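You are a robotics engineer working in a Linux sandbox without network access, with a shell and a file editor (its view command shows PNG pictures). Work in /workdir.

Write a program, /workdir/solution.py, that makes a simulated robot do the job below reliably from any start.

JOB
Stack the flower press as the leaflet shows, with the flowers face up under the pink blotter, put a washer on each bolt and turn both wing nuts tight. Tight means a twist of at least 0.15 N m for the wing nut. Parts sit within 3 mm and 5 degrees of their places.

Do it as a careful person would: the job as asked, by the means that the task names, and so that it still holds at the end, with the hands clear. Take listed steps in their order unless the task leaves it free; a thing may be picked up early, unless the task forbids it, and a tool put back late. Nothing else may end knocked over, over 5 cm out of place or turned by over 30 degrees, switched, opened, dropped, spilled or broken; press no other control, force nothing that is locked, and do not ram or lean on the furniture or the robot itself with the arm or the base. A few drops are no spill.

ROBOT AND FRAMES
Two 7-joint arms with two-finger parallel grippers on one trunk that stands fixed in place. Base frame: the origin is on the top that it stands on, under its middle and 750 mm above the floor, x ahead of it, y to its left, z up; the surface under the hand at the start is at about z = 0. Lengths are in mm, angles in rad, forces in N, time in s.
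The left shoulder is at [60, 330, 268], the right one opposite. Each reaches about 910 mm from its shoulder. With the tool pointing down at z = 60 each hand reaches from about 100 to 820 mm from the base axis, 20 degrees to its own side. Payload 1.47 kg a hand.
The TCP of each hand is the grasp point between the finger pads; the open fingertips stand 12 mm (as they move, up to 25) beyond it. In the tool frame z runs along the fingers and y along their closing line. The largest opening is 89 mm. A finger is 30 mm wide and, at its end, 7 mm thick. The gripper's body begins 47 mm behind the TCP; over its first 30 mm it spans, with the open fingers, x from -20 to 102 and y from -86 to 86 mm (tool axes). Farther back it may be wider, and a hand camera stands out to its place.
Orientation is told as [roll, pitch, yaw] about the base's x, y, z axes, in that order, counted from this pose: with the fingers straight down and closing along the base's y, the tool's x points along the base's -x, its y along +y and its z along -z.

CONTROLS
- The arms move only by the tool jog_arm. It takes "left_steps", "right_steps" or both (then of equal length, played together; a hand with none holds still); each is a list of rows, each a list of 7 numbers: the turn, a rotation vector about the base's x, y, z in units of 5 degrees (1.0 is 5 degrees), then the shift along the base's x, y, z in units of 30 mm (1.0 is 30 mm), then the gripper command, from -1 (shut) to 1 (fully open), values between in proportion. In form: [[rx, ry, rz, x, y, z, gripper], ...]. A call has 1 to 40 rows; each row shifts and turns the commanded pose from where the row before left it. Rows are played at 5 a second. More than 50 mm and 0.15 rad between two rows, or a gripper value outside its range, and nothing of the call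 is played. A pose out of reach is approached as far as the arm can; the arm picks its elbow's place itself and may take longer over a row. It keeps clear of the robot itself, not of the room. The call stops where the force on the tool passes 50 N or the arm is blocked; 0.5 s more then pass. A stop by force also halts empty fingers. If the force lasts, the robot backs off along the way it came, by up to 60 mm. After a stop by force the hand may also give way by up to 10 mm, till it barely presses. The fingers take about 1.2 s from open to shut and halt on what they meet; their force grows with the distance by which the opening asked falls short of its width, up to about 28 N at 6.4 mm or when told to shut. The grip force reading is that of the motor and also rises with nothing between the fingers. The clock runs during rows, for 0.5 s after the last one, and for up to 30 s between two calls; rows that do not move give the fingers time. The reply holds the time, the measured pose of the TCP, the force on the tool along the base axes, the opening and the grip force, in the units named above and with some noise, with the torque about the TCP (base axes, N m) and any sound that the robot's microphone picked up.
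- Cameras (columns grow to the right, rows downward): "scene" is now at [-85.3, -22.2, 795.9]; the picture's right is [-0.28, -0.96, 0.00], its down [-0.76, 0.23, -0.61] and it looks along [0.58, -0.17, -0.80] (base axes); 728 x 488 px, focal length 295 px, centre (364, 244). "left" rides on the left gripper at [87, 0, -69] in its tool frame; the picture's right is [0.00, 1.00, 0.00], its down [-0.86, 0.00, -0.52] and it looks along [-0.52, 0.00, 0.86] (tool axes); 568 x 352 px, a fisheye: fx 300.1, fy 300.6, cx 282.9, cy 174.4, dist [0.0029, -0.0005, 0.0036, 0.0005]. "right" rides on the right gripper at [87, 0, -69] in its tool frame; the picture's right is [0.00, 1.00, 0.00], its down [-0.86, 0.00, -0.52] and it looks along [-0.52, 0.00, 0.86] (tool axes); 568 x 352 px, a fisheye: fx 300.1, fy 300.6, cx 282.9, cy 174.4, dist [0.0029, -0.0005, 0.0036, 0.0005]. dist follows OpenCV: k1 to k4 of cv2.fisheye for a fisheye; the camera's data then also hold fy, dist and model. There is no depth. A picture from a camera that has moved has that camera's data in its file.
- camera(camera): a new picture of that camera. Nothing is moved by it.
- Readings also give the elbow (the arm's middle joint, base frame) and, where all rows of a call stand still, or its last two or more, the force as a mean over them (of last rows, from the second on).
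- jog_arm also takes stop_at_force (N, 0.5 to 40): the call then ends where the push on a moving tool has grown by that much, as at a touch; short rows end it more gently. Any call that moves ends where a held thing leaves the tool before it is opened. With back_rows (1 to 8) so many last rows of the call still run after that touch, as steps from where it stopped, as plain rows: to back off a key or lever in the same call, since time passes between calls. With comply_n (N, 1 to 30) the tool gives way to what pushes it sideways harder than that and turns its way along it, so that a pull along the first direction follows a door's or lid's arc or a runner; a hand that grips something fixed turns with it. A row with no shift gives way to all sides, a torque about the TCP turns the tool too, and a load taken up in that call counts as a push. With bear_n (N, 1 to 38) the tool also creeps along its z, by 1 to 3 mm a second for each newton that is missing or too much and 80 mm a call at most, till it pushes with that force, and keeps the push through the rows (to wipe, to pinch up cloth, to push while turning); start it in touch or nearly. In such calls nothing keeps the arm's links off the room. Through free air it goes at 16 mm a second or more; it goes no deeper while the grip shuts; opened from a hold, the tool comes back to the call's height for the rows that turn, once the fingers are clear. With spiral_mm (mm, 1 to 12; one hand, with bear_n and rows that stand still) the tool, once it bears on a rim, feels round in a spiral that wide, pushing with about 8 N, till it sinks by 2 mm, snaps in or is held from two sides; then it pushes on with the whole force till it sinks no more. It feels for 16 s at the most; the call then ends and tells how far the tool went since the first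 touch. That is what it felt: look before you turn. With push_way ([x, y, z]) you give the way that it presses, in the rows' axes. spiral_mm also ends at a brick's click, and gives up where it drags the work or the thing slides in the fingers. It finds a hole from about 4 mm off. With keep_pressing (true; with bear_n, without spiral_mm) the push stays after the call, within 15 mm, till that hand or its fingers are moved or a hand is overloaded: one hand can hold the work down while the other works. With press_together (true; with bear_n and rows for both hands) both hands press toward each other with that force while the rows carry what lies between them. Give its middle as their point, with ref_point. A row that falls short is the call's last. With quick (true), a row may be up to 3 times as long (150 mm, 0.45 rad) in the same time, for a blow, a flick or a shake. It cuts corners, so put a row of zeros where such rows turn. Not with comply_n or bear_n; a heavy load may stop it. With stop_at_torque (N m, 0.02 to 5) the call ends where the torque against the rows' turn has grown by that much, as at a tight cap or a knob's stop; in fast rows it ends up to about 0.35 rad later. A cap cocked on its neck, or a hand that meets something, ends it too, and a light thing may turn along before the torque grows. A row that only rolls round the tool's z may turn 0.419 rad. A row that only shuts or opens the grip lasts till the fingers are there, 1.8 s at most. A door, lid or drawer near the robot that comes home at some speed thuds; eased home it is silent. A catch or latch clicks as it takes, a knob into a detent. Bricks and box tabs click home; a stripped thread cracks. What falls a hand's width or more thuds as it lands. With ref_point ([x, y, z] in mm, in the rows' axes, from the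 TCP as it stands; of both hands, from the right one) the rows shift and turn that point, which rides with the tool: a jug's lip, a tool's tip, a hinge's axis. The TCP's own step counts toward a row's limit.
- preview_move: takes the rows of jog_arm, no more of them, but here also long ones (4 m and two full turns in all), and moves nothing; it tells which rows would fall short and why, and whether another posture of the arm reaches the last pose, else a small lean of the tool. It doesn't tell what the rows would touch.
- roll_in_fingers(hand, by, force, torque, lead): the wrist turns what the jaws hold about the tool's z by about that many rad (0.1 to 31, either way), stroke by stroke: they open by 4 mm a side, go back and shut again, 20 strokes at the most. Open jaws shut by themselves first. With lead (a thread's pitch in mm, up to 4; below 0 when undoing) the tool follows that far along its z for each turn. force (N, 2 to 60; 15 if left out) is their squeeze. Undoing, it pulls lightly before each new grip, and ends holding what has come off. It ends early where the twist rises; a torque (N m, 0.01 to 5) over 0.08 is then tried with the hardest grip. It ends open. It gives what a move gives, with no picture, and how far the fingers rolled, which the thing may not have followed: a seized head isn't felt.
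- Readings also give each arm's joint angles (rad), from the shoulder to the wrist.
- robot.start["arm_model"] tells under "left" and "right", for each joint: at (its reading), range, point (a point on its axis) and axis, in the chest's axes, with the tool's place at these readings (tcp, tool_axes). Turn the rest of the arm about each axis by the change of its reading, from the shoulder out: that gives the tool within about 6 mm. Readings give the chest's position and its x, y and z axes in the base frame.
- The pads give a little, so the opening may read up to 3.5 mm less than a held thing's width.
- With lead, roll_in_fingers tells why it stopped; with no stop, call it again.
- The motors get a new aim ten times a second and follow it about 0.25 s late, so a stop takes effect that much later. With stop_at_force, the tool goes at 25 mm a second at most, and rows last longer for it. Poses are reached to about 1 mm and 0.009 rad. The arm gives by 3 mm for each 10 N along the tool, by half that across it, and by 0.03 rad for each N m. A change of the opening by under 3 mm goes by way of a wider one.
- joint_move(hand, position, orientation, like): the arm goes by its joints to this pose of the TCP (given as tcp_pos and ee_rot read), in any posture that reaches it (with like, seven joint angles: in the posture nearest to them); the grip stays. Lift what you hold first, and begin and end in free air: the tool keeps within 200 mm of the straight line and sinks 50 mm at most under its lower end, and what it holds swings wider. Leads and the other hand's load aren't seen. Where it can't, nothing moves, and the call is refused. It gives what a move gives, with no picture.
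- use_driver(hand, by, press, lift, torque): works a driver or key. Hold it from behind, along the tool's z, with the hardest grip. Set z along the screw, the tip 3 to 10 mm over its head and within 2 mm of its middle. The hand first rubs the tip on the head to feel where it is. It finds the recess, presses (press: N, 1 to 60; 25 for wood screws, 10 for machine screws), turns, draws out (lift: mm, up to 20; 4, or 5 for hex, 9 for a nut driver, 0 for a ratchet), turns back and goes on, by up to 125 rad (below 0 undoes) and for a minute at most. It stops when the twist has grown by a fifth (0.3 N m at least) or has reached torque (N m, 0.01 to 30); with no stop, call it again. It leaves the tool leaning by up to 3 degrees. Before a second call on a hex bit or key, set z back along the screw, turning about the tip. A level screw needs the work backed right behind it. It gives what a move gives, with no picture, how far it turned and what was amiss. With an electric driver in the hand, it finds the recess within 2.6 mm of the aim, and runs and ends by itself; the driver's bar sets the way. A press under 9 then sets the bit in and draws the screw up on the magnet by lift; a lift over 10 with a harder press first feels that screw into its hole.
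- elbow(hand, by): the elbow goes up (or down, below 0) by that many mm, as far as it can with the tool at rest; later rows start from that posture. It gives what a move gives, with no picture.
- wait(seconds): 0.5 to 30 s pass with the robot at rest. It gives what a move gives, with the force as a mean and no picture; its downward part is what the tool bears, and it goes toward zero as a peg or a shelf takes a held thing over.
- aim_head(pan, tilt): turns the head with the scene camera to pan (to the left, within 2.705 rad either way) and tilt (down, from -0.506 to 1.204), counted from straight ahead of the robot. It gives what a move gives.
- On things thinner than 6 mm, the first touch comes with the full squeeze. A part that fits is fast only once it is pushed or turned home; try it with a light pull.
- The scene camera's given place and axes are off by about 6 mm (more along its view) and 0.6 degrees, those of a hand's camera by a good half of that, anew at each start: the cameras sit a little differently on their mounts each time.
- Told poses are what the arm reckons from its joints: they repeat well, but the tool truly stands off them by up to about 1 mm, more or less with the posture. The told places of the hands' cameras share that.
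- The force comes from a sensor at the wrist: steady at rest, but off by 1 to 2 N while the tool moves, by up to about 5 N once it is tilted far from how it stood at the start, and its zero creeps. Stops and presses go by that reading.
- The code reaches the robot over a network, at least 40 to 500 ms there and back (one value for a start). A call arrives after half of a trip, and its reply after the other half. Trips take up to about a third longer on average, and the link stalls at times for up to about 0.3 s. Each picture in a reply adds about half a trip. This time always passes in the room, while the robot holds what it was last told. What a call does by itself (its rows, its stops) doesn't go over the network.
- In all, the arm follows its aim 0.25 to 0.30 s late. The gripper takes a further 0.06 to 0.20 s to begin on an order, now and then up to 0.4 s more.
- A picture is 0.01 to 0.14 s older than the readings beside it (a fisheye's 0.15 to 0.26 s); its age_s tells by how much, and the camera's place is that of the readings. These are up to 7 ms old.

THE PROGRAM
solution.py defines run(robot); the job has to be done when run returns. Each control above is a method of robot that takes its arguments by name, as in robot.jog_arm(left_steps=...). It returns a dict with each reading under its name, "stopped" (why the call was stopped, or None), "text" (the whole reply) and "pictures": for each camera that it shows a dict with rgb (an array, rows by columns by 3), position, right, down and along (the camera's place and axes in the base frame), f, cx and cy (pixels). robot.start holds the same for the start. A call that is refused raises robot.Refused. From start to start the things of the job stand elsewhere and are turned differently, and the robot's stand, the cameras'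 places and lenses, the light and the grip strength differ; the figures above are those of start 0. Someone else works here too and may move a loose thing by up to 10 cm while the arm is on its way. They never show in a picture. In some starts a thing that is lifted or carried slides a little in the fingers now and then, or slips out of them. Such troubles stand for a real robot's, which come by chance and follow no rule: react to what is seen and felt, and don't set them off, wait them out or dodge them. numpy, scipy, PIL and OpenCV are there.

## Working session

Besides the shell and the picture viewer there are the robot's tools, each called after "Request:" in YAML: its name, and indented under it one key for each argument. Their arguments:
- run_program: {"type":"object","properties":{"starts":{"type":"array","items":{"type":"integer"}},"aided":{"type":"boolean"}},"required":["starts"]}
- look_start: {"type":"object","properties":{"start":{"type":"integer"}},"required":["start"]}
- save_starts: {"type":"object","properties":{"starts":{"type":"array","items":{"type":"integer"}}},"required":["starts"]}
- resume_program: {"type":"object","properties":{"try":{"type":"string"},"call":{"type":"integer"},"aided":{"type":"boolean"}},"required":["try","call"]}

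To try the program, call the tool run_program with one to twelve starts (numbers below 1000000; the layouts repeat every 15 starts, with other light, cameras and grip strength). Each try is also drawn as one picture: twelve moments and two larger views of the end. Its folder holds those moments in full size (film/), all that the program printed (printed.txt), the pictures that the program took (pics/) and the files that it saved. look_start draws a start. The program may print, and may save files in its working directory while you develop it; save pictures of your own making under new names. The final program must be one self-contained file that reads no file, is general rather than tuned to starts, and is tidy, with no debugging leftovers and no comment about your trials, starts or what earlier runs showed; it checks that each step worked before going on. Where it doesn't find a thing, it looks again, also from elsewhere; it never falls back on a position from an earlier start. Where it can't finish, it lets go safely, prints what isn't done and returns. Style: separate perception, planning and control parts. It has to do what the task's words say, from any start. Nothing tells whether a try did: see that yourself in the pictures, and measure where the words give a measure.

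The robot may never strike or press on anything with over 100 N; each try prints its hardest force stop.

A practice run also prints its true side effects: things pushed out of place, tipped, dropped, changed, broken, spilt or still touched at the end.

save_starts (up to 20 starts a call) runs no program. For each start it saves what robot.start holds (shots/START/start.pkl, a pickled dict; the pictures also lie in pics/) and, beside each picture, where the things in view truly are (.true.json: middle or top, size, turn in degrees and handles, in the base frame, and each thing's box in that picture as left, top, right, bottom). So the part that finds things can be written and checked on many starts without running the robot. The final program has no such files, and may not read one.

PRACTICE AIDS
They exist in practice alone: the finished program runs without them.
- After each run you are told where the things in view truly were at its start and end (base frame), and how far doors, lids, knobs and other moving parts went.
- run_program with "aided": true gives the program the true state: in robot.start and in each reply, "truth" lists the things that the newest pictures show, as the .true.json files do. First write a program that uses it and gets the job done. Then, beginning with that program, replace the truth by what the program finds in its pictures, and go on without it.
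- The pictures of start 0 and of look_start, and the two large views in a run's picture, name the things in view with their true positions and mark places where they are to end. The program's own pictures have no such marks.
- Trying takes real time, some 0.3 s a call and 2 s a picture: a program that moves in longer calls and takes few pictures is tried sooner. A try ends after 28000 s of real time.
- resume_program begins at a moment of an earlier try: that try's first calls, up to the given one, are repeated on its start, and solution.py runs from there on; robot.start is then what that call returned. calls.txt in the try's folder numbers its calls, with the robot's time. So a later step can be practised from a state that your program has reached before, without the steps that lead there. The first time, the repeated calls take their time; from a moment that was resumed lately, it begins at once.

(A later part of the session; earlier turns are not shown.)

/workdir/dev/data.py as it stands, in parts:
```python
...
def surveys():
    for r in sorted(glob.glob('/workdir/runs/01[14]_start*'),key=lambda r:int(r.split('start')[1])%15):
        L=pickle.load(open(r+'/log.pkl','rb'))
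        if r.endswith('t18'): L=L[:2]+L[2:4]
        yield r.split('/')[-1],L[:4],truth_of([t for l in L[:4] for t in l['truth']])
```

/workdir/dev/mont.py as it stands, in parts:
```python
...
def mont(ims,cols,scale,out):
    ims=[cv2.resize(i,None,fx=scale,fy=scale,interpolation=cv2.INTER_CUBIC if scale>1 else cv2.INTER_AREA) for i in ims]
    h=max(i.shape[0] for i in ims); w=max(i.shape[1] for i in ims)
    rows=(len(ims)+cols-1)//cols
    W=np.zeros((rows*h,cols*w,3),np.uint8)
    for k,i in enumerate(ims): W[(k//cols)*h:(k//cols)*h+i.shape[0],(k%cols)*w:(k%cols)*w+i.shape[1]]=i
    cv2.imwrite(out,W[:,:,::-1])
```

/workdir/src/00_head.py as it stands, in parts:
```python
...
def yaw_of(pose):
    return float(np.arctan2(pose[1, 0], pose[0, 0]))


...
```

```bash
cd /workdir && cat src/30_plan.py src/40_hand.py dev/devlib.py dev/off.py dev/data.py dev/e7.py
```

```text
# ======================================================================================================================
# Planning
# ======================================================================================================================

SHOULDER = np.array([60.0, 330.0])


def from_shoulder(side, pose):
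    return pose[:2, 3] - SHOULDER * [1, side]


def middle_yaw(side, pose):
    """The yaw at which the wrist of this arm (1 left, -1 right) is in the middle of its range."""
    x, y = from_shoulder(side, pose)
    return side * np.pi + float(np.arctan2(y, x))


# ======================================================================================================================
# Control: one arm with its gripper and camera
# ======================================================================================================================

TURN_UNIT, SHIFT_UNIT, FULL_OPENING, MAX_ROWS = np.radians(5), 30.0, 89.0, 40


class Hand:
    """Moves one hand along straight lines and keeps track of its commanded and its measured pose."""

    def __init__(self, robot, name):
        self.robot, self.name = robot, name
        self.side = 1 if name == "left" else -1
        self.mount = np.eye(4)
        self.rise = 0.0
        self.reply = robot.start
        self.aim = self._measured()
        self.asked_opening = min(self.opening, FULL_OPENING)

    def _reading(self, what):
        return self.reply[f"{self.name}_{what}"]

    def _measured(self):
        return np.concatenate([np.asarray(self._reading("tcp_pos"), float) + self.rise * UP, self._reading("ee_rot")])

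    @property
    def pose(self):
        return frame(*self._measured())

    @property
    def opening(self):
        return float(self._reading("width"))

    @property
    def force(self):
        return np.asarray(self._reading("ft_force"), float)

    @property
    def torque(self):
        return np.asarray(self._reading("torque"), float)

    def set_rise(self, rise):
        """Count heights so that the told height plus `rise` is the height over the table."""
        self.aim[2] += rise - self.rise
        self.rise = rise

    def _coordinates(self, pose):
        roll, pitch, yaw = Rotation.from_matrix(pose[:3, :3]).as_euler("xyz")
        middle = middle_yaw(self.side, pose)
        return np.concatenate([pose[:3, 3], [roll, pitch, middle + wrap(yaw - middle)]])

    def _play(self, stations, **options):
        """Send one row for each station. Returns why the call was stopped, or None."""
        command = float(np.clip(2 * self.asked_opening / FULL_OPENING - 1, -1, 1))
        for first in range(0, len(stations), MAX_ROWS):
            rows, last = [], self.aim
            for station in stations[first:first + MAX_ROWS]:
                turn = Rotation.from_euler("xyz", station[3:]) * Rotation.from_euler("xyz", last[3:]).inv()
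                rows.append([*(turn.as_rotvec() / TURN_UNIT), *((station[:3] - last[:3]) / SHIFT_UNIT), command])
                last = station
            self.reply = self.robot.jog_arm(**{f"{self.name}_steps": np.array(rows).tolist()}, **options)
            self.aim = last.copy()
            if self.reply["stopped"] or "bear_n" in options:
                self._take_measured_aim()
            if self.reply["stopped"]:
                return self.reply["stopped"]
        return None

    def _take_measured_aim(self):
        self.aim = self._coordinates(self.pose)

    def move(self, *poses, step=35.0, turn=0.14, rest=1, **options):
        """Go through the poses in steps of at most this length and turn. Returns why it was stopped, or None."""
        stations, last = [], self.aim
        for pose in poses:
            goal = self._coordinates(pose)
            way = goal - last
            count = int(np.ceil(max(np.linalg.norm(way[:3]) / step, np.linalg.norm(way[3:]) / turn, 1e-6)))
            stations += [last + way * (i + 1) / count for i in range(count)]
            last = goal
        return self._play(stations + [last] * rest, **options)

    def settle(self, pose, tolerance=0.3, tries=6):
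        """Correct the commanded pose till the measured one agrees with this one."""
        for _ in range(tries):
            miss = self._coordinates(pose) - self._coordinates(self.pose)
            if np.hypot(*miss[:2]) < tolerance and abs(miss[5]) * BOLT_X < 1.5 * tolerance:
                return
            miss[3:5] = 0
            self._play([self.aim + 0.8 * miss])

    def lower(self, distance, force, step=1.5):
        """Go straight down till the push has grown by `force`. Returns whether something was touched."""
        count = int(np.ceil(distance / step))
        stations = [self.aim - np.append(UP, np.zeros(3)) * distance * (i + 1) / count for i in range(count)]
        return self._play(stations, stop_at_force=force) is not None

    def raise_by(self, distance, step=10.0):
        return self.move(shifted(frame(*self.aim), dz=distance), step=step)

    def set_opening(self, opening):
        self.asked_opening = opening
        self._play([self.aim] * 2)

    def pause(self, seconds=0.5):
        self.reply = self.robot.wait(seconds=seconds)

    def look(self):
        view = View(self.robot.camera(camera=self.name)["pictures"][self.name], self.mount, self.rise)
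        view.hide(self.pose, finger_boxes(self.opening), margin=4)
        view.clear[-22:] = 0
        return view


# ---------------- development only ----------------
import pickle, time
LOG=[]
_look=Hand.look
def look(self):
    pic=self.robot.camera(camera=self.name)
    self.truth=pic.get('truth')
    class R:
        camera=staticmethod(lambda camera: pic)
    r=self.robot; self.robot=R
    try: v=_look(self)
    finally: self.robot=r
    v.index=len(LOG)
    import sys
    f=sys._getframe(1); names=[]
    while f and len(names)<3: names.append(f.f_code.co_name); f=f.f_back
    LOG.append(dict(pic=pic['pictures'][self.name],hand=self.name,mount=self.mount.copy(),rise=self.rise,pose=self.pose,opening=self.opening,truth=pic.get('truth'),who=names,t=self.reply['time_s']))
    print(f'   pic {v.index} {self.name} {names[:2]}')
    return v
Hand.look=look
def P(T):
    e=np.degrees(Rotation.from_matrix(T[:3,:3]).as_euler('xyz'))
    return '(%.2f %.2f %.2f | %.1f %.1f %.2f)'%(*T[:3,3],*e)
_play=Hand._play
def play(self,stations,**o):
    s=_play(self,stations,**o)
    r=self.reply
    extra=[l for l in r['text'].split('\n') if not l.startswith(('left_','right_','time_s','chest','head','left joints','right joints','stopped'))]
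    print('   . %.0f %s n%d %s w%.1f g%.0f F%s Tz%.2f %s %s %s'%(r['time_s'],self.name[0],len(stations),P(self.pose),self.opening,r[self.name+'_grip_force'],self.force.tolist(),self.torque[2],o or '',(s or "")[-150:],extra or ''))
    return s
Hand._play=play
def save_log(): pickle.dump(LOG,open('log.pkl','wb'))
import sys,glob,pickle
sys.path.insert(0,'/workdir/dev')
for f in sorted(glob.glob('/workdir/src/*.py')): exec(compile(open(f).read(),f,'exec'))
from mont import mont
def P(T):
    e=np.degrees(Rotation.from_matrix(T[:3,:3]).as_euler('xyz'))
    return '(%.2f %.2f %.2f | %.1f %.1f %.2f)'%(*T[:3,3],*e)
def load(run): return pickle.load(open(glob.glob(f'/workdir/runs/{run}*/log.pkl')[0],'rb'))
def view_of(l,mount=None):
    v=View(l['pic'],l['mount'] if mount is None else mount,l['rise']); v.hide(l['pose'],finger_boxes(l['opening']),margin=4); v.clear[-22:]=0; v.rgb=l['pic']['rgb']; return v
def draw(v,fit=None,s=3,mask=False,crop=None):
    im=cv2.resize(v.rgb,None,fx=s,fy=s,interpolation=cv2.INTER_CUBIC)
    if mask:
        c,_=cv2.findContours(cv2.resize(v.clear,None,fx=s,fy=s,interpolation=cv2.INTER_NEAREST),cv2.RETR_LIST,cv2.CHAIN_APPROX_NONE); cv2.drawContours(im,c,-1,(0,255,255),1)
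    for f in (fit if isinstance(fit,list) else [fit] if fit else []):
        for m in f.matches:
            if m.view is not v: continue
            for p,q in zip(m.pixels,v.project(carry(f.pose,m.points))):
                cv2.circle(im,tuple(np.round((p+.5)*s-.5).astype(int).tolist()),1,(255,0,0),-1); cv2.circle(im,tuple(np.round((q+.5)*s-.5).astype(int).tolist()),1,(0,0,255),-1)
    if crop is not None:
        x,y,r=[int(a*s) for a in crop]; im=cv2.copyMakeBorder(im,r,r,r,r,cv2.BORDER_CONSTANT)[max(y,0):max(y,0)+2*r,max(x,0):max(x,0)+2*r]
    return im
exec(open('/workdir/dev/off.py').read())
NAMES={'flower press base':'base','corrugated spacer':'spacer','flower blotter':'flower blotter','plain blotter':'pink blotter','flower press top':'top','thick washer':'washer','wing nut':'nut','pressing board':'mat','press leaflet':'leaflet'}
def truth_of(items):
    out=[]
    for t in items:
        k=NAMES.get(t['name'])
        if not k: continue
        p=frame(t['centre'][0],t['centre'][1],t['foot_top_z'][0],yaw=np.radians(t['yaw']))
        if not any(k==k2 and apart(p,p2)<3 for k2,p2,_ in out): out.append((k,p,t.get('tilt',0)))
    return out
def surveys():
    for r in sorted(glob.glob('/workdir/runs/01[14]_start*'),key=lambda r:int(r.split('start')[1])%15):
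        L=pickle.load(open(r+'/log.pkl','rb'))
        if r.endswith('t18'): L=L[:2]+L[2:4]
        yield r.split('/')[-1],L[:4],truth_of([t for l in L[:4] for t in l['truth']])
Hand._play=_play
def eye_at(x,y,z,pitch,yaw):
    return frame(x,y,z,pitch=np.radians(pitch),yaw=yaw)@frame(87,0,-69)
def run(robot):
  import sys
  sys.stdout=open('out.txt','w')
  try:
    left,right=Hand(robot,'left'),Hand(robot,'right')
    def J(h,tag):
        print(tag,np.round(np.degrees(h._reading('joint angles'))).astype(int).tolist(),np.round(h._reading('elbow')).astype(int).tolist(),np.round(h._measured()[:3]).astype(int).tolist(),round(np.degrees(h._measured()[5])),(h.reply['stopped'] or '')[:150],flush=True)
    for h in (left,right):
        J(h,'start')
        try: h.reply=robot.joint_move(hand=h.name,position=[400,340*h.side,300],orientation=[0,0,np.pi*h.side],like=np.radians([27,-30,-22,131,-12,77,10]).tolist())
        except robot.Refused as e: print('REFUSED',e)
        h._take_measured_aim(); J(h,'jm')
    for h in (right,left):
        h.asked_opening=0
        for y in (270,70):
            st=h.move(eye_at(490,y*h.side,330,22,np.pi),rest=2); h.look(); J(h,y)
        if h is left:
            h.move(eye_at(540,0,250,-15,np.pi),rest=2); h.look()
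        else: h.move(frame(400,340*h.side,300,yaw=np.pi))
  finally: save_log(); sys.stdout.flush(); sys.stdout=sys.__stdout__
```

```bash
cd /workdir && cat dev/e4.py dev/e5.py
```

```text
def nearest_turn(hand,pose,period=np.pi):
    opts=[pose,pose@frame(yaw=np.pi)]
    return min(opts,key=lambda p:abs(wrap(yaw_of(p)-middle_yaw(hand.side,p))))
def ol(kind):
    if kind=='base': return lambda e:rectangle_outline(SIZES['base'],e)
    if kind=='washer': return washer_outline
    return lambda e:plate_outline(kind,e)
def park(h):
    h.raise_by(max(0,150-h.aim[2]),30); h.move(frame(430,400*h.side,220,yaw=h.side*np.pi/2))
def calibrate(h,kind,pose):
    fits=[]
    for turn,z,back,sd in((1,140,0,0),(1,80,0,55),(1,80,0,-55),(2,75,-25,0),(3,75,0,0)):
        y=yaw_of(pose)%np.pi-np.pi/2+h.side*turn*np.pi/2
        h.move(frame(pose[0,3],pose[1,3],z,yaw=y)@frame(-back,sd),rest=2)
        f=fit_outline([h.look()],ol(kind),fits[0].pose if fits else pose,[10,10,10,.01,.01,.1],(16,10,6,3,2)); fits.append(f); print(P(f.pose),f.support)
    h.mount,pose,miss=calibrate_mount(fits,16); print('mount',h.name,P(h.mount),P(pose),miss)
def pick(h,kind,pose,yaw=None):
    L,W,T=SIZES[kind]
    g=levelled(pose) if yaw is None else frame(*pose[:3,3],yaw=yaw)
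    if yaw is None and abs(wrap(yaw_of(g)-h.side*np.pi/2))>np.pi/2: g=g@frame(yaw=np.pi)
    h.asked_opening=W+12
    h.move(levelled(g,110),levelled(g,95 if kind=='base' else 60),rest=2)
    f=fit_outline([h.look()],ol(kind),g,[5,5,1e-3,1e-5,1e-5,.1 if kind!='washer' else 1e-5]); print('pick',kind,P(f.pose),f.support)
    tip={'base':2,'washer':-5,'top':-5}.get(kind,-6)
    g=f.pose@frame(z=tip+finger_length(W))
    h.move(shifted(g,dz=12)); h.settle(shifted(g,dz=12),0.5,2); h.lower(12,6,3)
    h.set_opening(W-(4.5 if kind not in('base','top') else 7))
    h.raise_by(8,3)
    return inverse(g)@f.pose
def inhand(h,v,kind,held):
    sl=[2,2,1.5,.03,.05,.03] if kind!='washer' else [2,1,.2,.02,.02,1e-5]
    f=fit_outline([v],ol(kind),h.pose@held,sl,(6,3,2.5,2)); r=inverse(h.pose)@f.pose; print('inhand',P(r),round(f.support,2)); return r
def bolts(h,held,kind,base,foot,which,yaw):
    vs=[]
    for s,side in which:
        p=frame(*carry(base,[s*BOLT_X,0,BOLT_TOP+8]),yaw=yaw)@frame(50,side)
        p[2,3]-=held[2,3]
        h.move(p,rest=2); v=h.look(); held=inhand(h,v,kind,held)
        L,W,T=SIZES[kind]; v.hide(h.pose@held,[((-L/2,-W/2,0),(L/2,W/2,T))]); vs.append(v)
    f=fit_outline(vs,lambda e:bolts_outline(foot,e),base,[1.5,1.5,1e-3,1e-5,1e-5,.02],(5,3,2.5,2)); print('bolts',P(f.pose),round(f.support,2),f.seen)
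    return f.pose,held
def run(robot):
  try:
    left,right=Hand(robot,'left'),Hand(robot,'right')
    T={}
    for t in robot.start['truth']: T.setdefault(t['name'],[]).append(frame(t['centre'][0],t['centre'][1],t['foot_top_z'][0],yaw=np.radians(t['yaw'])))
    park(right); calibrate(left,'pink blotter',T['plain blotter'][0]); park(left)
    calibrate(right,'top',T['flower press top'][0]); park(right)
    b=T['flower press base'][0]
    held=pick(left,'base',b); left.raise_by(20)
    held=inhand(left,left.look(),'base',held)
    base=levelled(shifted(T['pressing board'][0],-15),8)
    g=base@inverse(held); left.move(shifted(g,dz=25),shifted(g,dz=6),step=15); left.lower(10,3); left.set_opening(66); left.raise_by(70,25)
    f=fit_outline([left.look()],ol('base'),base,[5,5,1e-3,1e-5,1e-5,.1]); print('base',P(f.pose),f.support); base=f.pose
    foot=13; last=left
    seq=[('spacer',right,T['corrugated spacer'][0],0),('flower blotter',left,T['flower blotter'][0],0),('pink blotter',left,T['plain blotter'][0],0),('spacer',right,T['corrugated spacer'][1],0),('top',right,T['flower press top'][0],0),('washer',right,T['thick washer'][0],-1),('washer',left,T['thick washer'][1],1)]
    for kind,h,pose,s in seq:
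        if h is not last: park(last)
        last=h; print('=====',kind)
        yaw=yaw_of(base)+(0 if h.side>0 else -np.pi)
        held=pick(h,kind,pose,yaw if kind=='washer' else None)
        h.raise_by(50,15)
        base,held=bolts(h,held,kind,base,foot,[(-1,45),(1,-45)] if not s else [(s,25),(s,-25)],yaw)
        tgt=frame(*carry(base,[s*BOLT_X,0,BOLT_TOP+2.5]),yaw=yaw_of(base)+(0 if h.side>0 else -np.pi))
        if s: held=frame(*held[:3,3])
        g=tgt@inverse(held)
        h.move(shifted(g,dz=4),g,step=20); h.settle(g,0.45,3); print('hover part',P(h.pose@held),'want',P(tgt)); h.look()
        hit=h.lower(8,2.5,1); print('hit',hit,P(h.pose@held))
        if hit:
            h.pause(); print(h.force,h.torque); h.look(); hit=h.lower(5,5,.5); print('hit2',hit,P(h.pose@held)); h.look()
            if hit: return
        z=(h.pose@held)[2,3]-(8+foot+7)
        hit=h.lower(z,4,3); print('hit3',hit,P(h.pose@held))
        h.set_opening(SIZES[kind][1]+12); h.raise_by(55,20)
        f=fit_outline([h.look()],ol(kind),levelled(tgt,8+foot),[1,1,2,.02,.02,.02],(6,3,2.5,2)); print('placed',P(f.pose),f.support,'expected z',8+foot)
        if not s: foot+=SIZES[kind][2]
    park(last)
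  finally: save_log()
def park(h):
    h.raise_by(max(0,150-h.aim[2]),30); h.move(frame(430,400*h.side,220,yaw=h.side*np.pi/2))
def J(h): print('joints',h.name,np.round(np.degrees(h._reading('joint angles'))).tolist(),h._reading('elbow'))
def roll(h,by,dz=0,step=.41,**o):
    n=int(np.ceil(abs(by)/step)); a=h.aim.copy()
    st=[a+np.array([0,0,dz,0,0,by])*(i+1)/n for i in range(n)]
    s=h._play(st,**o)
    if 'bear_n' in o and not s: z=h.aim[2]; h.aim=st[-1].copy(); h.aim[2]=z
    return s
def hold(h,base):
    end=base if (base[:2,0]@[0,h.side])>0 else base@frame(yaw=np.pi)
    g=end@frame(72,0,28,pitch=np.radians(60))
    h.asked_opening=70
    h.move(shifted(g,dz=100),shifted(g,dz=25),rest=2); J(h); h.look()
    h.lower(25,6,5); h.settle(g,.6,2); h.set_opening(50); h.look(); J(h)
def run(robot):
  try:
    left,right=Hand(robot,'left'),Hand(robot,'right')
    for h in (left,right): h.aim=h._coordinates(frame(430,400*h.side,220,yaw=h.side*np.pi/2))
    left.mount=nudge(np.array([-0.26968, 5.03308, -5.72822, -0.00182, 0.00212, -0.00204]))
    right.mount=nudge(np.array([-2.65893, -1.51479, -2.45232, -0.00094, -0.00541, 0.00122]))
    base=frame(434.6,28,8,yaw=np.radians(88.8))
    h=left
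    nut=frame(554,236,8,yaw=np.radians(150))
    g=nut@frame(yaw=-np.pi/2)
    h.asked_opening=46
    h.move(levelled(g,110),levelled(g,60),rest=2)
    f=fit_outline([h.look()],nut_outline,nut,[3,3,1e-3,1e-5,1e-5,.1]); print('nut',P(f.pose),f.support)
    g=f.pose@frame(z=3+finger_length(32),yaw=-np.pi/2)
    h.move(shifted(g,dz=18)); h.settle(shifted(g,dz=18),0.5,2); h.lower(18,6,3)
    h.set_opening(26); held=inverse(h.pose)@f.pose; print('held',P(held)); h.raise_by(70,15)
    f=fit_outline([h.look()],nut_outline,h.pose@held,[2,1,1,.1,.1,.1],(6,3,2.5,2)); held=inverse(h.pose)@f.pose; print('held',P(held),f.support,f.seen)
    hold(right,base)
    vs=[]
    for yaw in (290,240):
        p=frame(*carry(base,[BOLT_X,0,BOLT_TOP+8]),yaw=np.radians(yaw))@frame(45,0); p[2,3]-=held[2,3]
        h.move(p,rest=2); v=h.look(); J(h)
        f=fit_outline([v],nut_outline,h.pose@held,[2,1,1,.1,.1,.1],(6,3,2.5,2)); held=inverse(h.pose)@f.pose; print('held',P(held),f.support,f.seen)
        v.hide(h.pose@held,[((-16,-6,0),(16,6,17))]); vs.append(v)
    f=fit_outline(vs,lambda e:bolt_outline(BOLT_X,43,e),base,[1.5,1.5,1e-3,1e-5,1e-5,1e-5],(5,3,2.5,2)); print('bolt',P(f.pose),f.support,f.seen)
    tip=carry(f.pose,[BOLT_X,0,BOLT_TOP])
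    g=frame(*tip,yaw=np.radians(270))@frame(*(-held[:3,3]))
    h.move(shifted(g,dz=8),shifted(g,dz=3),step=20); h.settle(shifted(g,dz=3),.4,3); h.look(); print('nut at',P(h.pose@held),'tip',tip)
    hit=h.lower(8,2,.7); print('hit',hit,P(h.pose@held)); h.pause(); print(h.force,h.torque); h.look(); right.look()
    for k in range(3):
        for i in range(4):
            s=roll(h,-np.pi/4,step=.2,bear_n=3); print('   z',P(h.pose@held),h.torque); J(h)
            if s: return
        v=h.look(); right.look()
        f=fit_outline([v],nut_outline,h.pose@held,[2,1,1,.1,.1,.1],(6,3,2.5,2)); print('nut',P(f.pose),P(inverse(h.pose)@f.pose),f.support,f.seen)
        if k<2:
            h.set_opening(44); roll(h,np.pi); h.look(); h.set_opening(26)
  finally: save_log()
```

```bash
cd /workdir && cat dev/t5.py dev/t6.py dev/mont.py dev/arm.py; ls runs pics | head -120
```

```text
exec(open('/workdir/dev/data.py').read())
import collections
S=collections.defaultdict(list)
def tone(c): c=np.log(c+4); return np.stack([c[...,0]-c[...,1],c[...,1]-c[...,2],c.mean(-1)],-1)
for name,L,T in surveys():
    for l in L:
        v=view_of(l); t=tone(v.image); g=(t[...,0]<-.15)&(t[...,1]>0)&(v.clear>0)
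        if g.sum()<500: continue
        m=np.median(t[g],0); S['MAT'].append(m)
        for k,p,_ in T:
            if k in('mat',): continue
            if k=='leaflet': pts=carry(p@frame(yaw=-np.pi/2)@frame(96,0,0,pitch=np.radians(-27)),[[0,y,z] for y in range(-200,200,10) for z in (2,5,8,11)])
            elif k=='washer': pts=carry(p,ring(16)*6+4*UP)
            elif k=='nut': pts=carry(p,[[x,0,8] for x in(-12,-9,-5,5,9,12)]); S['table'].append(np.median(tone(v.sample(v.project(np.array([[615.,y,0] for y in v.eye[1]+np.arange(-200,200,10.)])))),0)-m)
            else: pts=carry(p,[[x,y,SIZES[k][2]] for x in range(-50,51,4) for y in range(-16,17,4)])
            px=v.project(pts)
            if v.shows(px).mean()<.9: continue
            c=tone(v.sample(px)); d=np.linalg.norm((c-np.median(c,0))[:,:2],axis=1)
            S[k].append(np.r_[np.median(c,0)-m,np.percentile(d,93)])
np.set_printoptions(precision=2,suppress=True,linewidth=200)
for k,a in S.items():
    a=np.array(a); print('%-15s'%k,len(a),'min',a.min(0),'p5',np.percentile(a,5,0),'med',np.median(a,0),'p95',np.percentile(a,95,0),'max',a.max(0))
exec(open('/workdir/dev/data.py').read())
L=load('008'); L7=load('007_start0')
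mat=frame(450,26,0,yaw=np.radians(-1))
vs=[view_of(l) for l in L[:7]]
f=fit_outline(vs,lambda e:rectangle_outline((250,570,8),e),mat,[3,3,1e-3,1e-5,1e-5,.02]); print(P(f.pose),f.support); mat=f.pose
def ortho(v,z,xr,yr,s=5):
    Y,X=np.meshgrid(np.arange(yr[1],yr[0],-1/s),np.arange(xr[1],xr[0],-1/s)); px=v.project(carry(mat,np.stack([X,Y,X*0+z],-1)))
    im=v.sample(px).clip(0,255).astype(np.uint8)
    for g in range(int(np.ceil(xr[0]/10))*10+10,xr[1],10): im[int((xr[1]-g)*s),::5]=(0,0,255) if g%50 else (255,0,0)
    for g in range(int(np.ceil(yr[0]/10))*10+10,yr[1],10): im[::5,int((yr[1]-g)*s)]=(0,0,255) if g%50 else (255,0,0)
    return im
mont([ortho(vs[0],16,(-30,100),(130,270),3),ortho(vs[1],16,(-30,100),(130,270),3),ortho(vs[4],15,(40,100),(20,80),7)],3,1,'/workdir/pics/m0.png')
def tri(obs):
    A=0;b=0
    for v,uv in obs:
        d=v.rays(np.array(uv,float));Mx=np.eye(3)-np.outer(d,d);A=A+Mx;b=b+Mx@v.eye
    return carry(inverse(mat),np.linalg.solve(A,b))
import sys,pickle,numpy as np,cv2
def mont(ims,cols,scale,out):
    ims=[cv2.resize(i,None,fx=scale,fy=scale,interpolation=cv2.INTER_CUBIC if scale>1 else cv2.INTER_AREA) for i in ims]
    h=max(i.shape[0] for i in ims); w=max(i.shape[1] for i in ims)
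    rows=(len(ims)+cols-1)//cols
    W=np.zeros((rows*h,cols*w,3),np.uint8)
    for k,i in enumerate(ims): W[(k//cols)*h:(k//cols)*h+i.shape[0],(k%cols)*w:(k%cols)*w+i.shape[1]]=i
    cv2.imwrite(out,W[:,:,::-1])
exec(open('/workdir/dev/off.py').read())
ST=pickle.load(open('/workdir/shots/0/start.pkl','rb'))
class Arm:
    def __init__(s,name,q=None):
        m=ST['arm_model'][name]; s.side=1 if name=='left' else -1
        s.at=np.array(m['at']); s.p=np.array(m['point'])+[0,0,268]; s.a=unit(np.array(m['axis'])); s.T0=frame(*(np.array(m['tcp'])+[0,0,268])); s.rng=np.array(m['range']); s.q=s.at.copy() if q is None else np.radians(q)
    def fk(s,q):
        T=np.eye(4); ps=[];ax=[]
        for i in range(7):
            ps.append(carry(T,s.p[i])); ax.append(T[:3,:3]@s.a[i])
            R=np.eye(4); R[:3,:3]=cv2.Rodrigues(s.a[i]*(q[i]-s.at[i]))[0]; R[:3,3]=s.p[i]-R[:3,:3]@s.p[i]; T=T@R
        return T@s.T0,np.array(ps),np.array(ax)
    def step(s,G):
        for _ in range(4):
            T,ps,ax=s.fk(s.q); J=np.vstack([np.cross(ax,T[:3,3]-ps).T/1000,ax.T])
            e=np.r_[(G[:3,3]-T[:3,3])/1000,Rotation.from_matrix(G[:3,:3]@T[:3,:3].T).as_rotvec()]
            s.q=s.q+J.T@np.linalg.solve(J@J.T+1e-5*np.eye(6),e)
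    def co(s,p):
        r=Rotation.from_matrix(p[:3,:3]).as_euler('xyz'); m=middle_yaw(s.side,p); return np.r_[p[:3,3],r[:2],m+wrap(r[2]-m)]
    def move(s,G,a=None):
        a=s.co(s.fk(s.q)[0]) if a is None else a; b=s.co(G); out=[]
        for t in np.linspace(0,1,30)[1:]: s.step(frame(*(a+(b-a)*t))); out.append(np.r_[np.degrees(s.q),s.fk(s.q)[1][3]])
        return np.array(out)
def eye_at(x,y,z,pitch,yaw): return frame(x,y,z,pitch=np.radians(pitch),yaw=yaw)@frame(87,0,-69)
R=np.radians
if __name__=='__main__':
    A=Arm('left',[76,-45,-48,124,-32,90,-143]); a=np.array([412,297,319,0,0,0.])
    for i,p in enumerate((frame(520,330,240,yaw=R(180)),eye_at(500,290,320,25,np.pi),frame(364,300,100,yaw=R(270)),frame(364,300,100,yaw=R(180)),frame(364,300,100,yaw=R(90)),frame(270,345,100,yaw=R(90)),frame(270,345,100,yaw=R(180)),frame(270,345,100,yaw=R(270)),frame(430,160,100,yaw=R(90)),frame(430,160,70,pitch=R(60),yaw=R(90)),frame(520,330,240,yaw=R(180)))):
        print(i,np.round(A.move(p,a if i==0 else None)[-1]).astype(int).tolist())
pics:
all0.png
all1.png
leaf.png
m0.png
m1.png

runs:
002_start1
003_start0
004_start0
005_start0
006_start0
007_start0
007_start5
008_start0
009_start0
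010_start0
011_start15
011_start16
011_start17
011_start18
011_start19
011_start20
011_start21
011_start22
012_start18
012_start22
013_start15
013_start18
014_start10
014_start11
014_start12
014_start13
014_start14
014_start8
014_start9
```

```bash
cd /workdir && cat > dev/t7.py <<'E'
exec(open('/workdir/dev/data.py').read())
for name,L,T in surveys():
    print(name,' | '.join('%s %.0f %.0f %.0f y%.0f t%.0f'%(k[:6],*p[:3,3],np.degrees(yaw_of(p)),t) for k,p,t in T if k in('base','nut','mat','leaflet')))
ims=[]
for name,L,T in surveys():
    if name.endswith(('t17','t18','t7','t22','t2')):
        print(name)
E
python dev/t7.py
```

```text
011_start15 base 344 52 8 y-76 t0 | nut 554 236 8 y-30 t0 | nut 630 97 0 y175 t0 | mat 450 26 0 y89 t0 | leafle 175 60 0 y90 t0
011_start16 base 384 58 8 y-150 t0 | nut 610 34 0 y139 t0 | nut 297 242 0 y-71 t0 | mat 450 60 0 y90 t0 | leafle 181 -7 0 y93 t0
011_start17 base 412 -13 8 y20 t0 | nut 552 -48 8 y35 t0 | nut 592 111 -6 y-151 t29 | mat 466 -42 0 y93 t0 | leafle 188 -28 0 y89 t0
011_start18 base 374 -75 8 y-28 t0 | nut 357 32 8 y-84 t0 | nut 605 15 0 y111 t0 | mat 450 -40 0 y90 t0 | leafle 184 43 0 y89 t0 | leafle 190 45 0 y87 t0 | leafle 194 46 0 y86 t0
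011_start19 base 595 139 -1 y82 t7 | nut 613 -14 0 y-57 t0 | nut 465 -107 8 y147 t0 | mat 450 -90 0 y90 t0 | leafle 204 16 0 y88 t0
011_start20 base 349 -12 8 y-76 t0 | nut 564 -51 8 y122 t0 | nut 623 -137 0 y140 t0 | mat 450 -40 0 y90 t0 | leafle 184 -4 0 y88 t0
011_start21 base 393 -18 8 y-3 t0 | nut 548 171 8 y73 t0 | nut 621 71 0 y86 t0 | mat 454 -41 0 y89 t0 | leafle 181 0 0 y88 t0
011_start22 base 360 -115 5 y-4 t1 | nut 528 70 8 y73 t0 | nut 560 -120 8 y-70 t0 | mat 450 -40 0 y90 t0 | leafle 175 -40 0 y90 t0
014_start8 base 425 122 8 y-168 t0 | nut 265 345 0 y-117 t0 | nut 516 208 8 y127 t0 | leafle 189 6 0 y93 t0 | mat 458 69 0 y90 t0
014_start9 base 404 18 8 y175 t0 | nut 618 157 0 y157 t0 | nut 613 363 0 y-128 t0 | leafle 189 -34 0 y89 t0 | mat 450 60 0 y90 t0
014_start10 base 427 49 8 y11 t0 | nut 380 142 8 y-29 t0 | nut 306 44 0 y73 t0 | mat 468 84 0 y92 t0 | leafle 173 23 0 y92 t0
014_start11 base 485 -90 8 y-80 t0 | nut 583 31 8 y175 t0 | nut 513 221 8 y163 t0 | mat 468 -63 0 y95 t0 | leafle 182 -42 0 y95 t0
014_start12 base 414 131 8 y52 t0 | nut 496 15 8 y82 t0 | nut 565 268 8 y57 t0 | mat 468 102 0 y94 t0 | leafle 179 -1 0 y93 t0
014_start13 base 415 10 8 y90 t0 | nut 317 17 -7 y-155 t51 | nut 474 60 8 y-133 t0 | mat 450 10 0 y90 t0 | leafle 178 -7 0 y89 t0
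014_start14 base 385 -104 8 y100 t0 | nut 611 34 0 y18 t0 | nut 488 237 0 y105 t0 | mat 450 -92 0 y90 t0 | leafle 204 -47 0 y92 t0
011_start17
011_start18
011_start22
```

```bash
cd /workdir && cat > dev/t7.py <<'E'
exec(open('/workdir/dev/data.py').read())
ims=[]
for name,L,T in surveys():
    if name.endswith(('t17','t19','t13')):
        ims+=[l['pic']['rgb'] for l in L]
mont(ims,4,0.85,'/workdir/pics/m0.png')
E
python dev/t7.py
```

```text
(no output)
```

View /workdir/pics/m0.png

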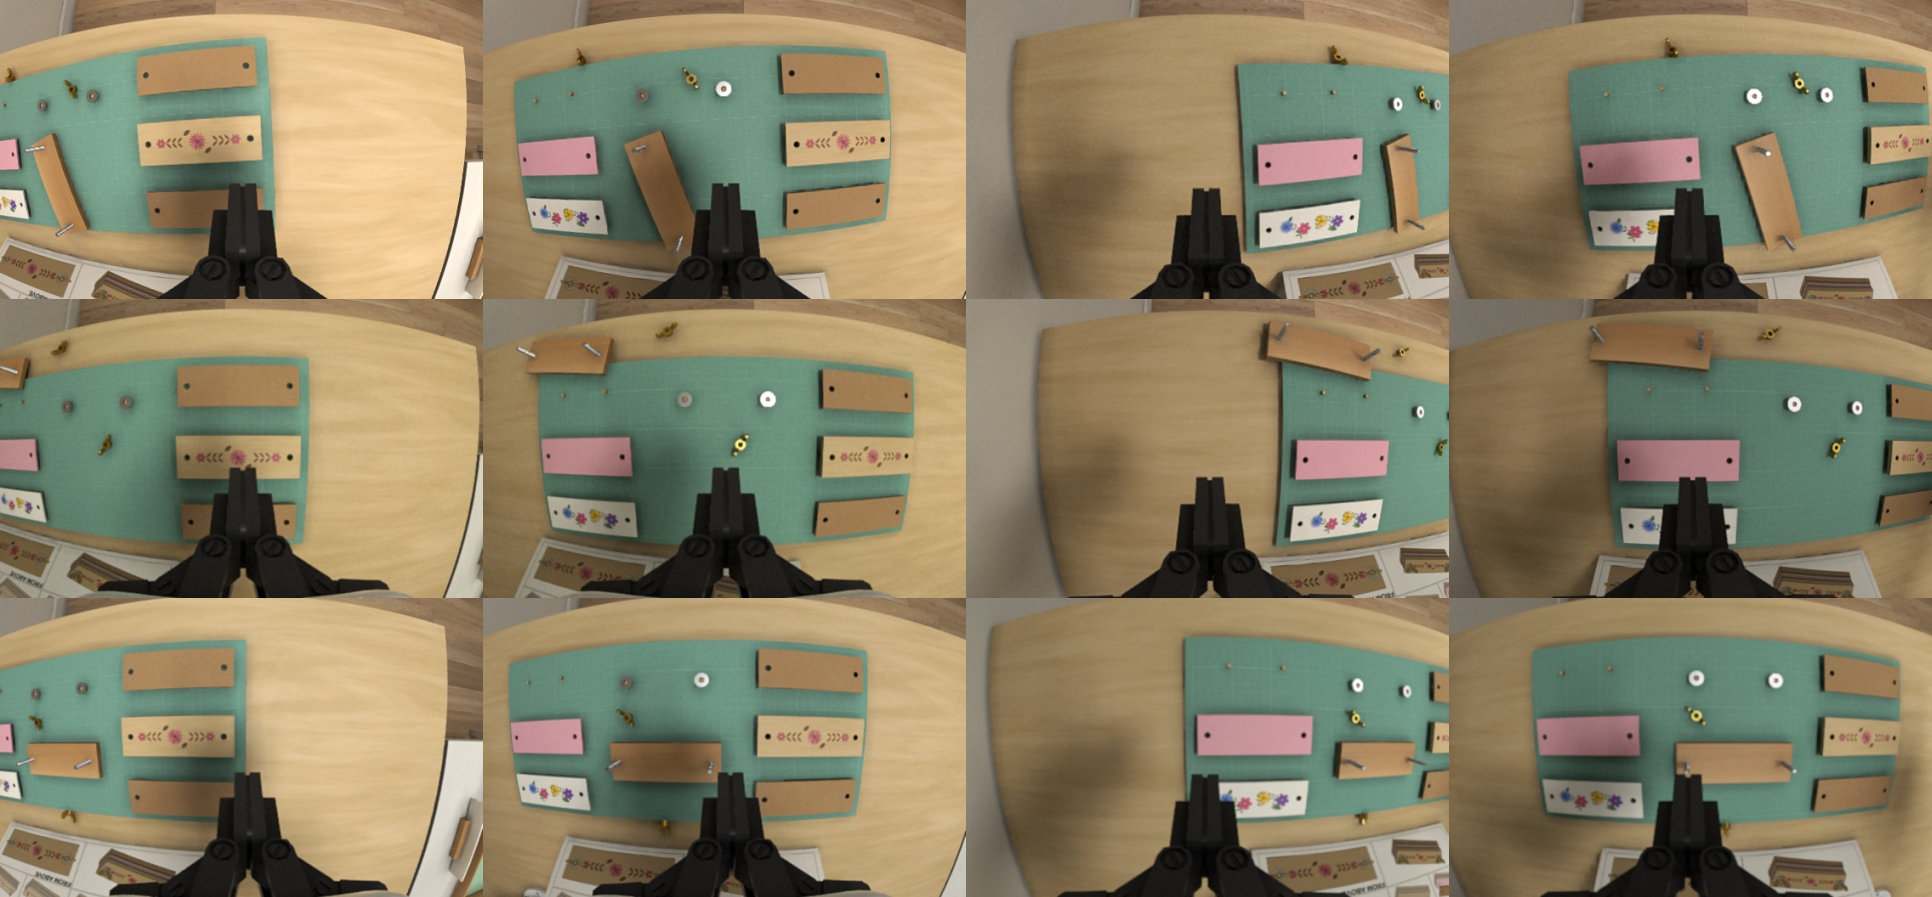

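View /workdir/start0/pics/000_scene.png

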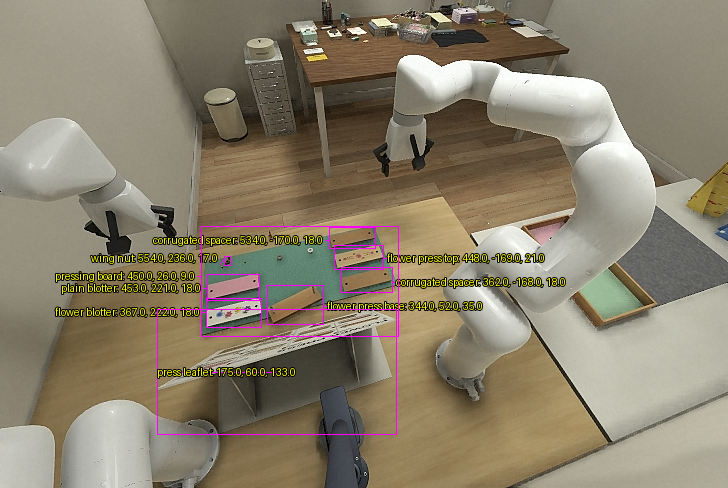

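```bash
cd /workdir && ls runs/010_start0 runs/007_start0 | head -30; tail -n 45 runs/010_start0/printed.txt | cut -c1-220; grep -v '^   ' runs/007_start0/printed.txt | head -60 | cut -c1-200; cat dev/e6.py
```

```text
runs/007_start0:
calls.txt
film
film.png
log.pkl
pics
printed.txt
solution.py

runs/010_start0:
calls.txt
film
film.png
log.pkl
pics
printed.txt
solution.py
T 251.9 [ 0.08 -0.07  0.03] [ 0.5 -0.5 -0.6] [0.8, 0.1, -0.3] []
   . 480 l n1 (435.70 88.80 79.00 | 0.2 -0.2 -110.58) w14.7 g4 F[1.2, -0.2, -0.2] Tz0.13   
T 249.1 [ 0.1  -0.02  0.11] [ 0.6 -0.6 -0.3] [-1.0, -0.4, -0.3] []
   pic 2 left ['run', '<module>']
[([434.0, 27.0, 35.0], -91.0), ([436.0, 89.0, 59.0], -88.0), ([630.0, 97.0, 9.0], 175.0)]
   . 482 l n1 (436.20 89.10 79.00 | 0.2 -0.1 -113.39) w16.0 g7 F[0.9, -0.3, 0.0] Tz0.22   
T 246.2 [ 0.06 -0.05  0.19] [ 1.3  0.2 -0.1] [-0.8, 0.3, -0.3] []
   . 484 l n1 (436.40 88.60 79.10 | 0.1 0.0 -116.14) w17.3 g9 F[2.0, 1.2, -0.4] Tz0.29   
T 243.4 [ 0.09 -0.07  0.28] [ 2.   1.1 -0.5] [-1.0, -0.5, -0.2] []
   . 486 l n1 (436.30 88.50 79.10 | -0.1 -0.2 -118.72) w18.2 g17 F[2.0, -0.5, 0.0] Tz0.39   
T 240.5 [ 0.01 -0.03  0.4 ] [ 1.8 -0.6  0. ] [-1.6, 0.6, -0.5] []
   . 489 l n1 (436.20 88.90 79.20 | 0.3 0.0 -121.30) w19.2 g17 F[2.8, -1.5, 0.1] Tz0.49   
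T 237.6 [ 0.03 -0.1   0.47] [ 2.9 -1.4 -0.1] [-2.0, 0.9, -0.4] []
   pic 3 left ['run', '<module>']
[([435.0, 27.0, 35.0], -92.0), ([436.0, 89.0, 59.0], -89.0), ([630.0, 97.0, 9.0], 175.0)]
   . 490 l n1 (436.80 88.90 79.30 | 0.2 0.0 -124.10) w20.5 g20 F[3.1, -0.4, -0.2] Tz0.56   
T 234.8 [ 0.01 -0.11  0.53] [ 3.  -0.2  0. ] [-2.2, 1.1, -0.2] []
   . 493 l n1 (436.80 88.90 79.30 | 0.0 0.0 -126.80) w21.8 g28 F[2.9, -1.6, -0.3] Tz0.61   
T 231.9 [ 0.   -0.11  0.6 ] [ 2.8 -1.6 -0.3] [-2.3, 1.5, -0.2] []
   . 495 l n1 (437.20 88.50 79.40 | 0.1 0.1 -129.32) w22.4 g28 F[3.4, -1.7, -0.3] Tz0.76   
T 229.0 [ 0.05 -0.06  0.73] [ 3.2 -1.6 -0.1] [-3.0, 1.4, -0.2] []
   . 497 l n1 (437.00 88.80 79.50 | 0.1 -0.1 -132.41) w23.7 g27 F[4.0, -1.6, -0.3] Tz0.74   
T 226.2 [ 0.02 -0.09  0.68] [ 3.4 -1.5 -0.1] [-3.3, 1.7, -0.2] []
   pic 4 left ['run', '<module>']
[([435.0, 28.0, 36.0], -93.0), ([437.0, 90.0, 59.0], -90.0), ([630.0, 97.0, 9.0], 175.0)]
   . 499 l n1 (437.30 88.60 79.60 | 0.3 0.0 -135.39) w24.3 g28 F[3.3, -2.2, -0.4] Tz0.71   
T 223.3 [ 0.04 -0.08  0.67] [ 3.  -2.4 -0.3] [-2.6, 2.1, -0.2] []
   . 501 l n1 (437.30 88.40 79.60 | 0.4 0.0 -138.20) w25.6 g28 F[3.1, -2.2, 0.1] Tz0.68   
T 220.4 [ 0.03 -0.13  0.67] [ 2.9 -2.3  0.1] [-2.5, 2.2, 0.0] []
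   . 502 l n1 (436.70 88.30 79.70 | 0.2 0.1 -141.12) w26.2 g28 F[3.2, -2.6, -0.3] Tz0.64   
T 217.6 [-0.06 -0.07  0.63] [ 3.2 -2.1 -0.2] [-2.6, 2.2, 0.0] []
   . 504 l n1 (436.50 88.40 79.80 | 0.2 -0.1 -143.93) w27.2 g28 F[2.4, -2.4, -0.1] Tz0.60   
T 214.7 [-0.01 -0.07  0.59] [ 2.6 -2.5  0.1] [-2.2, 2.7, 0.1] []
   pic 5 left ['run', '<module>']
[([436.0, 28.0, 36.0], -93.0), ([439.0, 90.0, 59.0], -90.0), ([630.0, 97.0, 9.0], 175.0)]
   . 506 l n1 (436.40 88.20 79.80 | 0.3 0.0 -147.14) w28.2 g28 F[2.7, -2.5, 0.1] Tz0.60   
T 211.8 [0.   0.01 0.54] [ 2.6 -2.3  0.3] [-2.0, 2.7, -0.3] []
   . 508 l n1 (435.90 87.90 79.50 | 0.4 -0.1 -150.00) w28.8 g28 F[2.5, -2.0, -0.2] Tz0.55   
T 209.0 [ 0.05 -0.04  0.51] [ 2.5 -2.1 -0.2] [-1.8, 2.2, -0.2] []
   pic 6 left ['run', '<module>']
[([436.0, 28.0, 36.0], -93.0), ([439.0, 90.0, 59.0], -90.0), ([630.0, 97.0, 9.0], 175.0)]
   . 510 l n2 (435.60 87.50 79.60 | 0.3 -0.2 -139.40) w25.9 g28 F[1.2, -3.4, -0.1] Tz0.35   
   . 512 l n2 (435.40 88.50 79.70 | -0.0 0.2 -139.40) w43.5 g0 F[0.2, -0.4, -0.4] Tz0.01   
   pic 7 left ['run', '<module>']
[([436.0, 27.0, 35.0], -92.0), ([438.0, 89.0, 59.0], -90.0), ([630.0, 97.0, 9.0], 175.0)]
(453.16 218.87 8.80 | 0.1 0.2 89.21) 0.9800995024875623
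(452.71 219.04 8.51 | -0.1 0.4 89.21) 0.9695945945945944
(453.11 219.10 8.80 | 0.1 0.6 89.42) 1.0
(454.79 220.50 8.59 | 0.1 0.1 89.26) 0.9945355191256832
(452.79 222.16 8.41 | -0.2 -0.2 89.22) 1.0
mount left (-0.27 5.03 -5.73 | -0.1 0.1 -0.12) (452.92 220.61 16.00 | 0.0 0.0 89.39) 0.19767224027204205
(451.44 -170.63 14.49 | -0.0 -0.1 89.40) 0.8765432098765434
(451.35 -171.01 14.65 | -0.5 -0.2 89.24) 0.8041958041958042
(451.28 -170.62 14.71 | -0.1 0.2 89.34) 0.8776223776223775
(445.01 -172.08 14.57 | -0.0 -0.1 89.42) 1.0
(444.31 -166.19 14.56 | 0.2 -0.2 89.46) 0.9253731343283582
mount right (-2.66 -1.51 -2.45 | -0.1 -0.3 0.07) (447.71 -168.42 16.00 | 0.0 0.0 89.24) 0.16143032253940093
pick base (343.68 52.22 8.00 | -0.0 -0.0 103.96) 0.9310344827586207
inhand (-0.87 0.28 -24.35 | 0.1 -0.1 0.24) 0.84
base (434.17 27.31 8.00 | -0.0 -0.0 88.78) 0.9586206896551724
===== spacer
pick spacer (533.56 -169.65 16.00 | 0.0 -0.0 -90.82) 0.9800995024875626
inhand (0.40 -0.18 -17.32 | 0.3 -0.2 0.01) 0.81
inhand (0.34 0.31 -17.03 | 0.0 -0.3 0.11) 0.83
bolts (434.58 28.43 8.00 | 0.0 -0.0 88.84) 0.93 94.0
hover part (434.52 28.77 64.77 | 0.1 0.1 -91.28) want (434.58 28.43 64.50 | 0.0 0.0 -91.16)
hit False (434.41 28.37 56.77 | 0.0 0.1 -91.28)
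hit3 True (434.62 27.67 27.97 | 0.1 0.1 -91.28)
placed (434.22 29.05 22.84 | 0.1 0.1 -91.30) 0.8781094527363185 expected z 21
===== flower blotter
pick flower blotter (366.82 221.80 16.00 | -0.0 0.0 89.43) 0.9900497512437814
inhand (-0.10 0.70 -16.68 | 0.2 -0.2 0.20) 0.95
inhand (-0.48 0.36 -16.76 | 0.1 -0.2 0.11) 0.91
bolts (433.68 27.85 8.00 | -0.0 -0.0 88.98) 0.81 86.0
hover part (433.86 27.79 65.04 | -0.0 -0.0 88.80) want (433.68 27.85 64.50 | 0.0 0.0 88.98)
hit False (433.76 27.49 56.34 | -0.0 -0.0 88.80)
hit3 False (434.16 27.80 32.24 | -0.0 -0.0 88.69)
placed (433.74 26.48 25.97 | -0.1 0.0 88.73) 0.8905472636815921 expected z 25.0
===== pink blotter
pick pink blotter (452.92 221.16 16.00 | -0.0 -0.0 89.43) 0.9950248756218908
inhand (-0.30 0.47 -16.57 | 0.3 -0.1 0.11) 0.95
inhand (0.06 0.57 -16.42 | 0.2 -0.1 0.14) 0.99
bolts (434.20 27.87 8.00 | 0.0 0.0 88.81) 0.88 78.0
hover part (434.14 28.30 64.48 | -0.2 0.1 88.72) want (434.20 27.87 64.50 | 0.0 0.0 88.81)
hit False (434.21 28.10 55.98 | -0.0 0.1 88.72)
hit3 False (433.84 27.93 36.38 | -0.2 -0.0 88.72)
placed (433.98 27.48 29.98 | 0.1 -0.1 88.94) 0.9353233830845773 expected z 29.0
===== spacer
pick spacer (361.81 -167.24 16.00 | -0.0 -0.0 -90.81) 0.9900497512437814
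inhand (-0.11 -0.08 -17.62 | -0.1 -0.2 -0.07) 0.88
inhand (-0.16 0.06 -17.62 | -0.5 -0.3 0.00) 0.85
bolts (434.67 28.57 8.00 | 0.0 0.0 88.88) 0.86 70.0
hover part (434.36 28.46 64.38 | 0.1 -0.3 -90.87) want (434.67 28.57 64.50 | 0.0 0.0 -91.12)
hit False (434.62 28.16 56.38 | -0.0 -0.3 -90.87)
hit3 False (434.92 28.46 40.48 | -0.0 -0.3 -90.87)
placed (434.50 28.67 33.63 | -0.0 -0.5 -91.29) 0.8543209876543211 expected z 33.0
===== top
pick top (447.85 -168.38 16.00 | -0.0 -0.0 -90.83) 0.9751243781094531
inhand (0.46 -0.09 -18.11 | -0.7 -0.0 0.03) 0.79
inhand (-0.11 0.23 -17.88 | -0.2 -0.2 0.02) 0.73
bolts (434.68 28.52 8.00 | 0.0 0.0 88.90) 0.81 62.0
hover part (435.10 27.77 64.12 | -0.3 -0.3 -91.37) want (434.68 28.52 64.50 | 0.0 0.0 -91.10)
hit False (435.20 28.57 56.32 | -0.3 -0.3 -91.37)
hit3 False (435.70 28.27 44.22 | -0.3 -0.3 -91.37)
placed (434.43 28.18 37.69 | -0.0 -0.3 -91.65) 0.900497512437811 expected z 37.0
def park(h):
    h.raise_by(max(0,150-h.aim[2]),30); h.move(frame(430,400*h.side,220,yaw=h.side*np.pi/2))
def J(h): print('joints',h.name,np.round(np.degrees(h._reading('joint angles'))).tolist(),h._reading('elbow'))
def roll(h,by,dz=0,step=.41,**o):
    n=int(np.ceil(abs(by)/step)); a=h.aim.copy()
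    st=[a+np.array([0,0,dz,0,0,by])*(i+1)/n for i in range(n)]
    s=h._play(st,**o)
    if 'bear_n' in o and not s: z=h.aim[2]; h.aim=st[-1].copy(); h.aim[2]=z
    return s
def hold(h,base):
    end=base if (base[:2,0]@[0,h.side])>0 else base@frame(yaw=np.pi)
    g=end@frame(72,0,28,pitch=np.radians(60))
    h.asked_opening=70
    h.move(shifted(g,dz=100),shifted(g,dz=25),rest=2); J(h); h.look()
    h.lower(25,6,5); h.settle(g,.6,2); h.set_opening(50); h.look(); J(h)
def run(robot):
  try:
    left,right=Hand(robot,'left'),Hand(robot,'right')
    left.mount=nudge(np.array([-0.26968, 5.03308, -5.72822, -0.00182, 0.00212, -0.00204]))
    right.mount=nudge(np.array([-2.65893, -1.51479, -2.45232, -0.00094, -0.00541, 0.00122]))
    right.asked_opening=50
    h=left; h.asked_opening=44
    h.move(frame(436.2,88.7,79.5,yaw=np.radians(272)),turn=.14)
    h.set_opening(13.5); h.look()
    for i in range(22):
        s=roll(h,-.05,step=.06); h.pause(); print('T',round(np.degrees(h.aim[5]),1),h.torque,h.force,right.robot is None or h.reply['right_ft_force'],[l for l in h.reply['text'].split('\n') if 'sound' in l or 'hear' in l])
        if i%4==3: h.look(); print([(t['centre'],t['yaw']) for t in h.truth if t['name'] in('wing nut','flower press base')])
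        if abs(h.torque[2])>.9: break
    h.look(); print([(t['centre'],t['yaw']) for t in h.truth if t['name'] in('wing nut','flower press base')])
    roll(h,.2,step=.1); h.set_opening(44); h.look(); print([(t['centre'],t['yaw']) for t in h.truth if t['name'] in('wing nut','flower press base')])
  finally: save_log()
```

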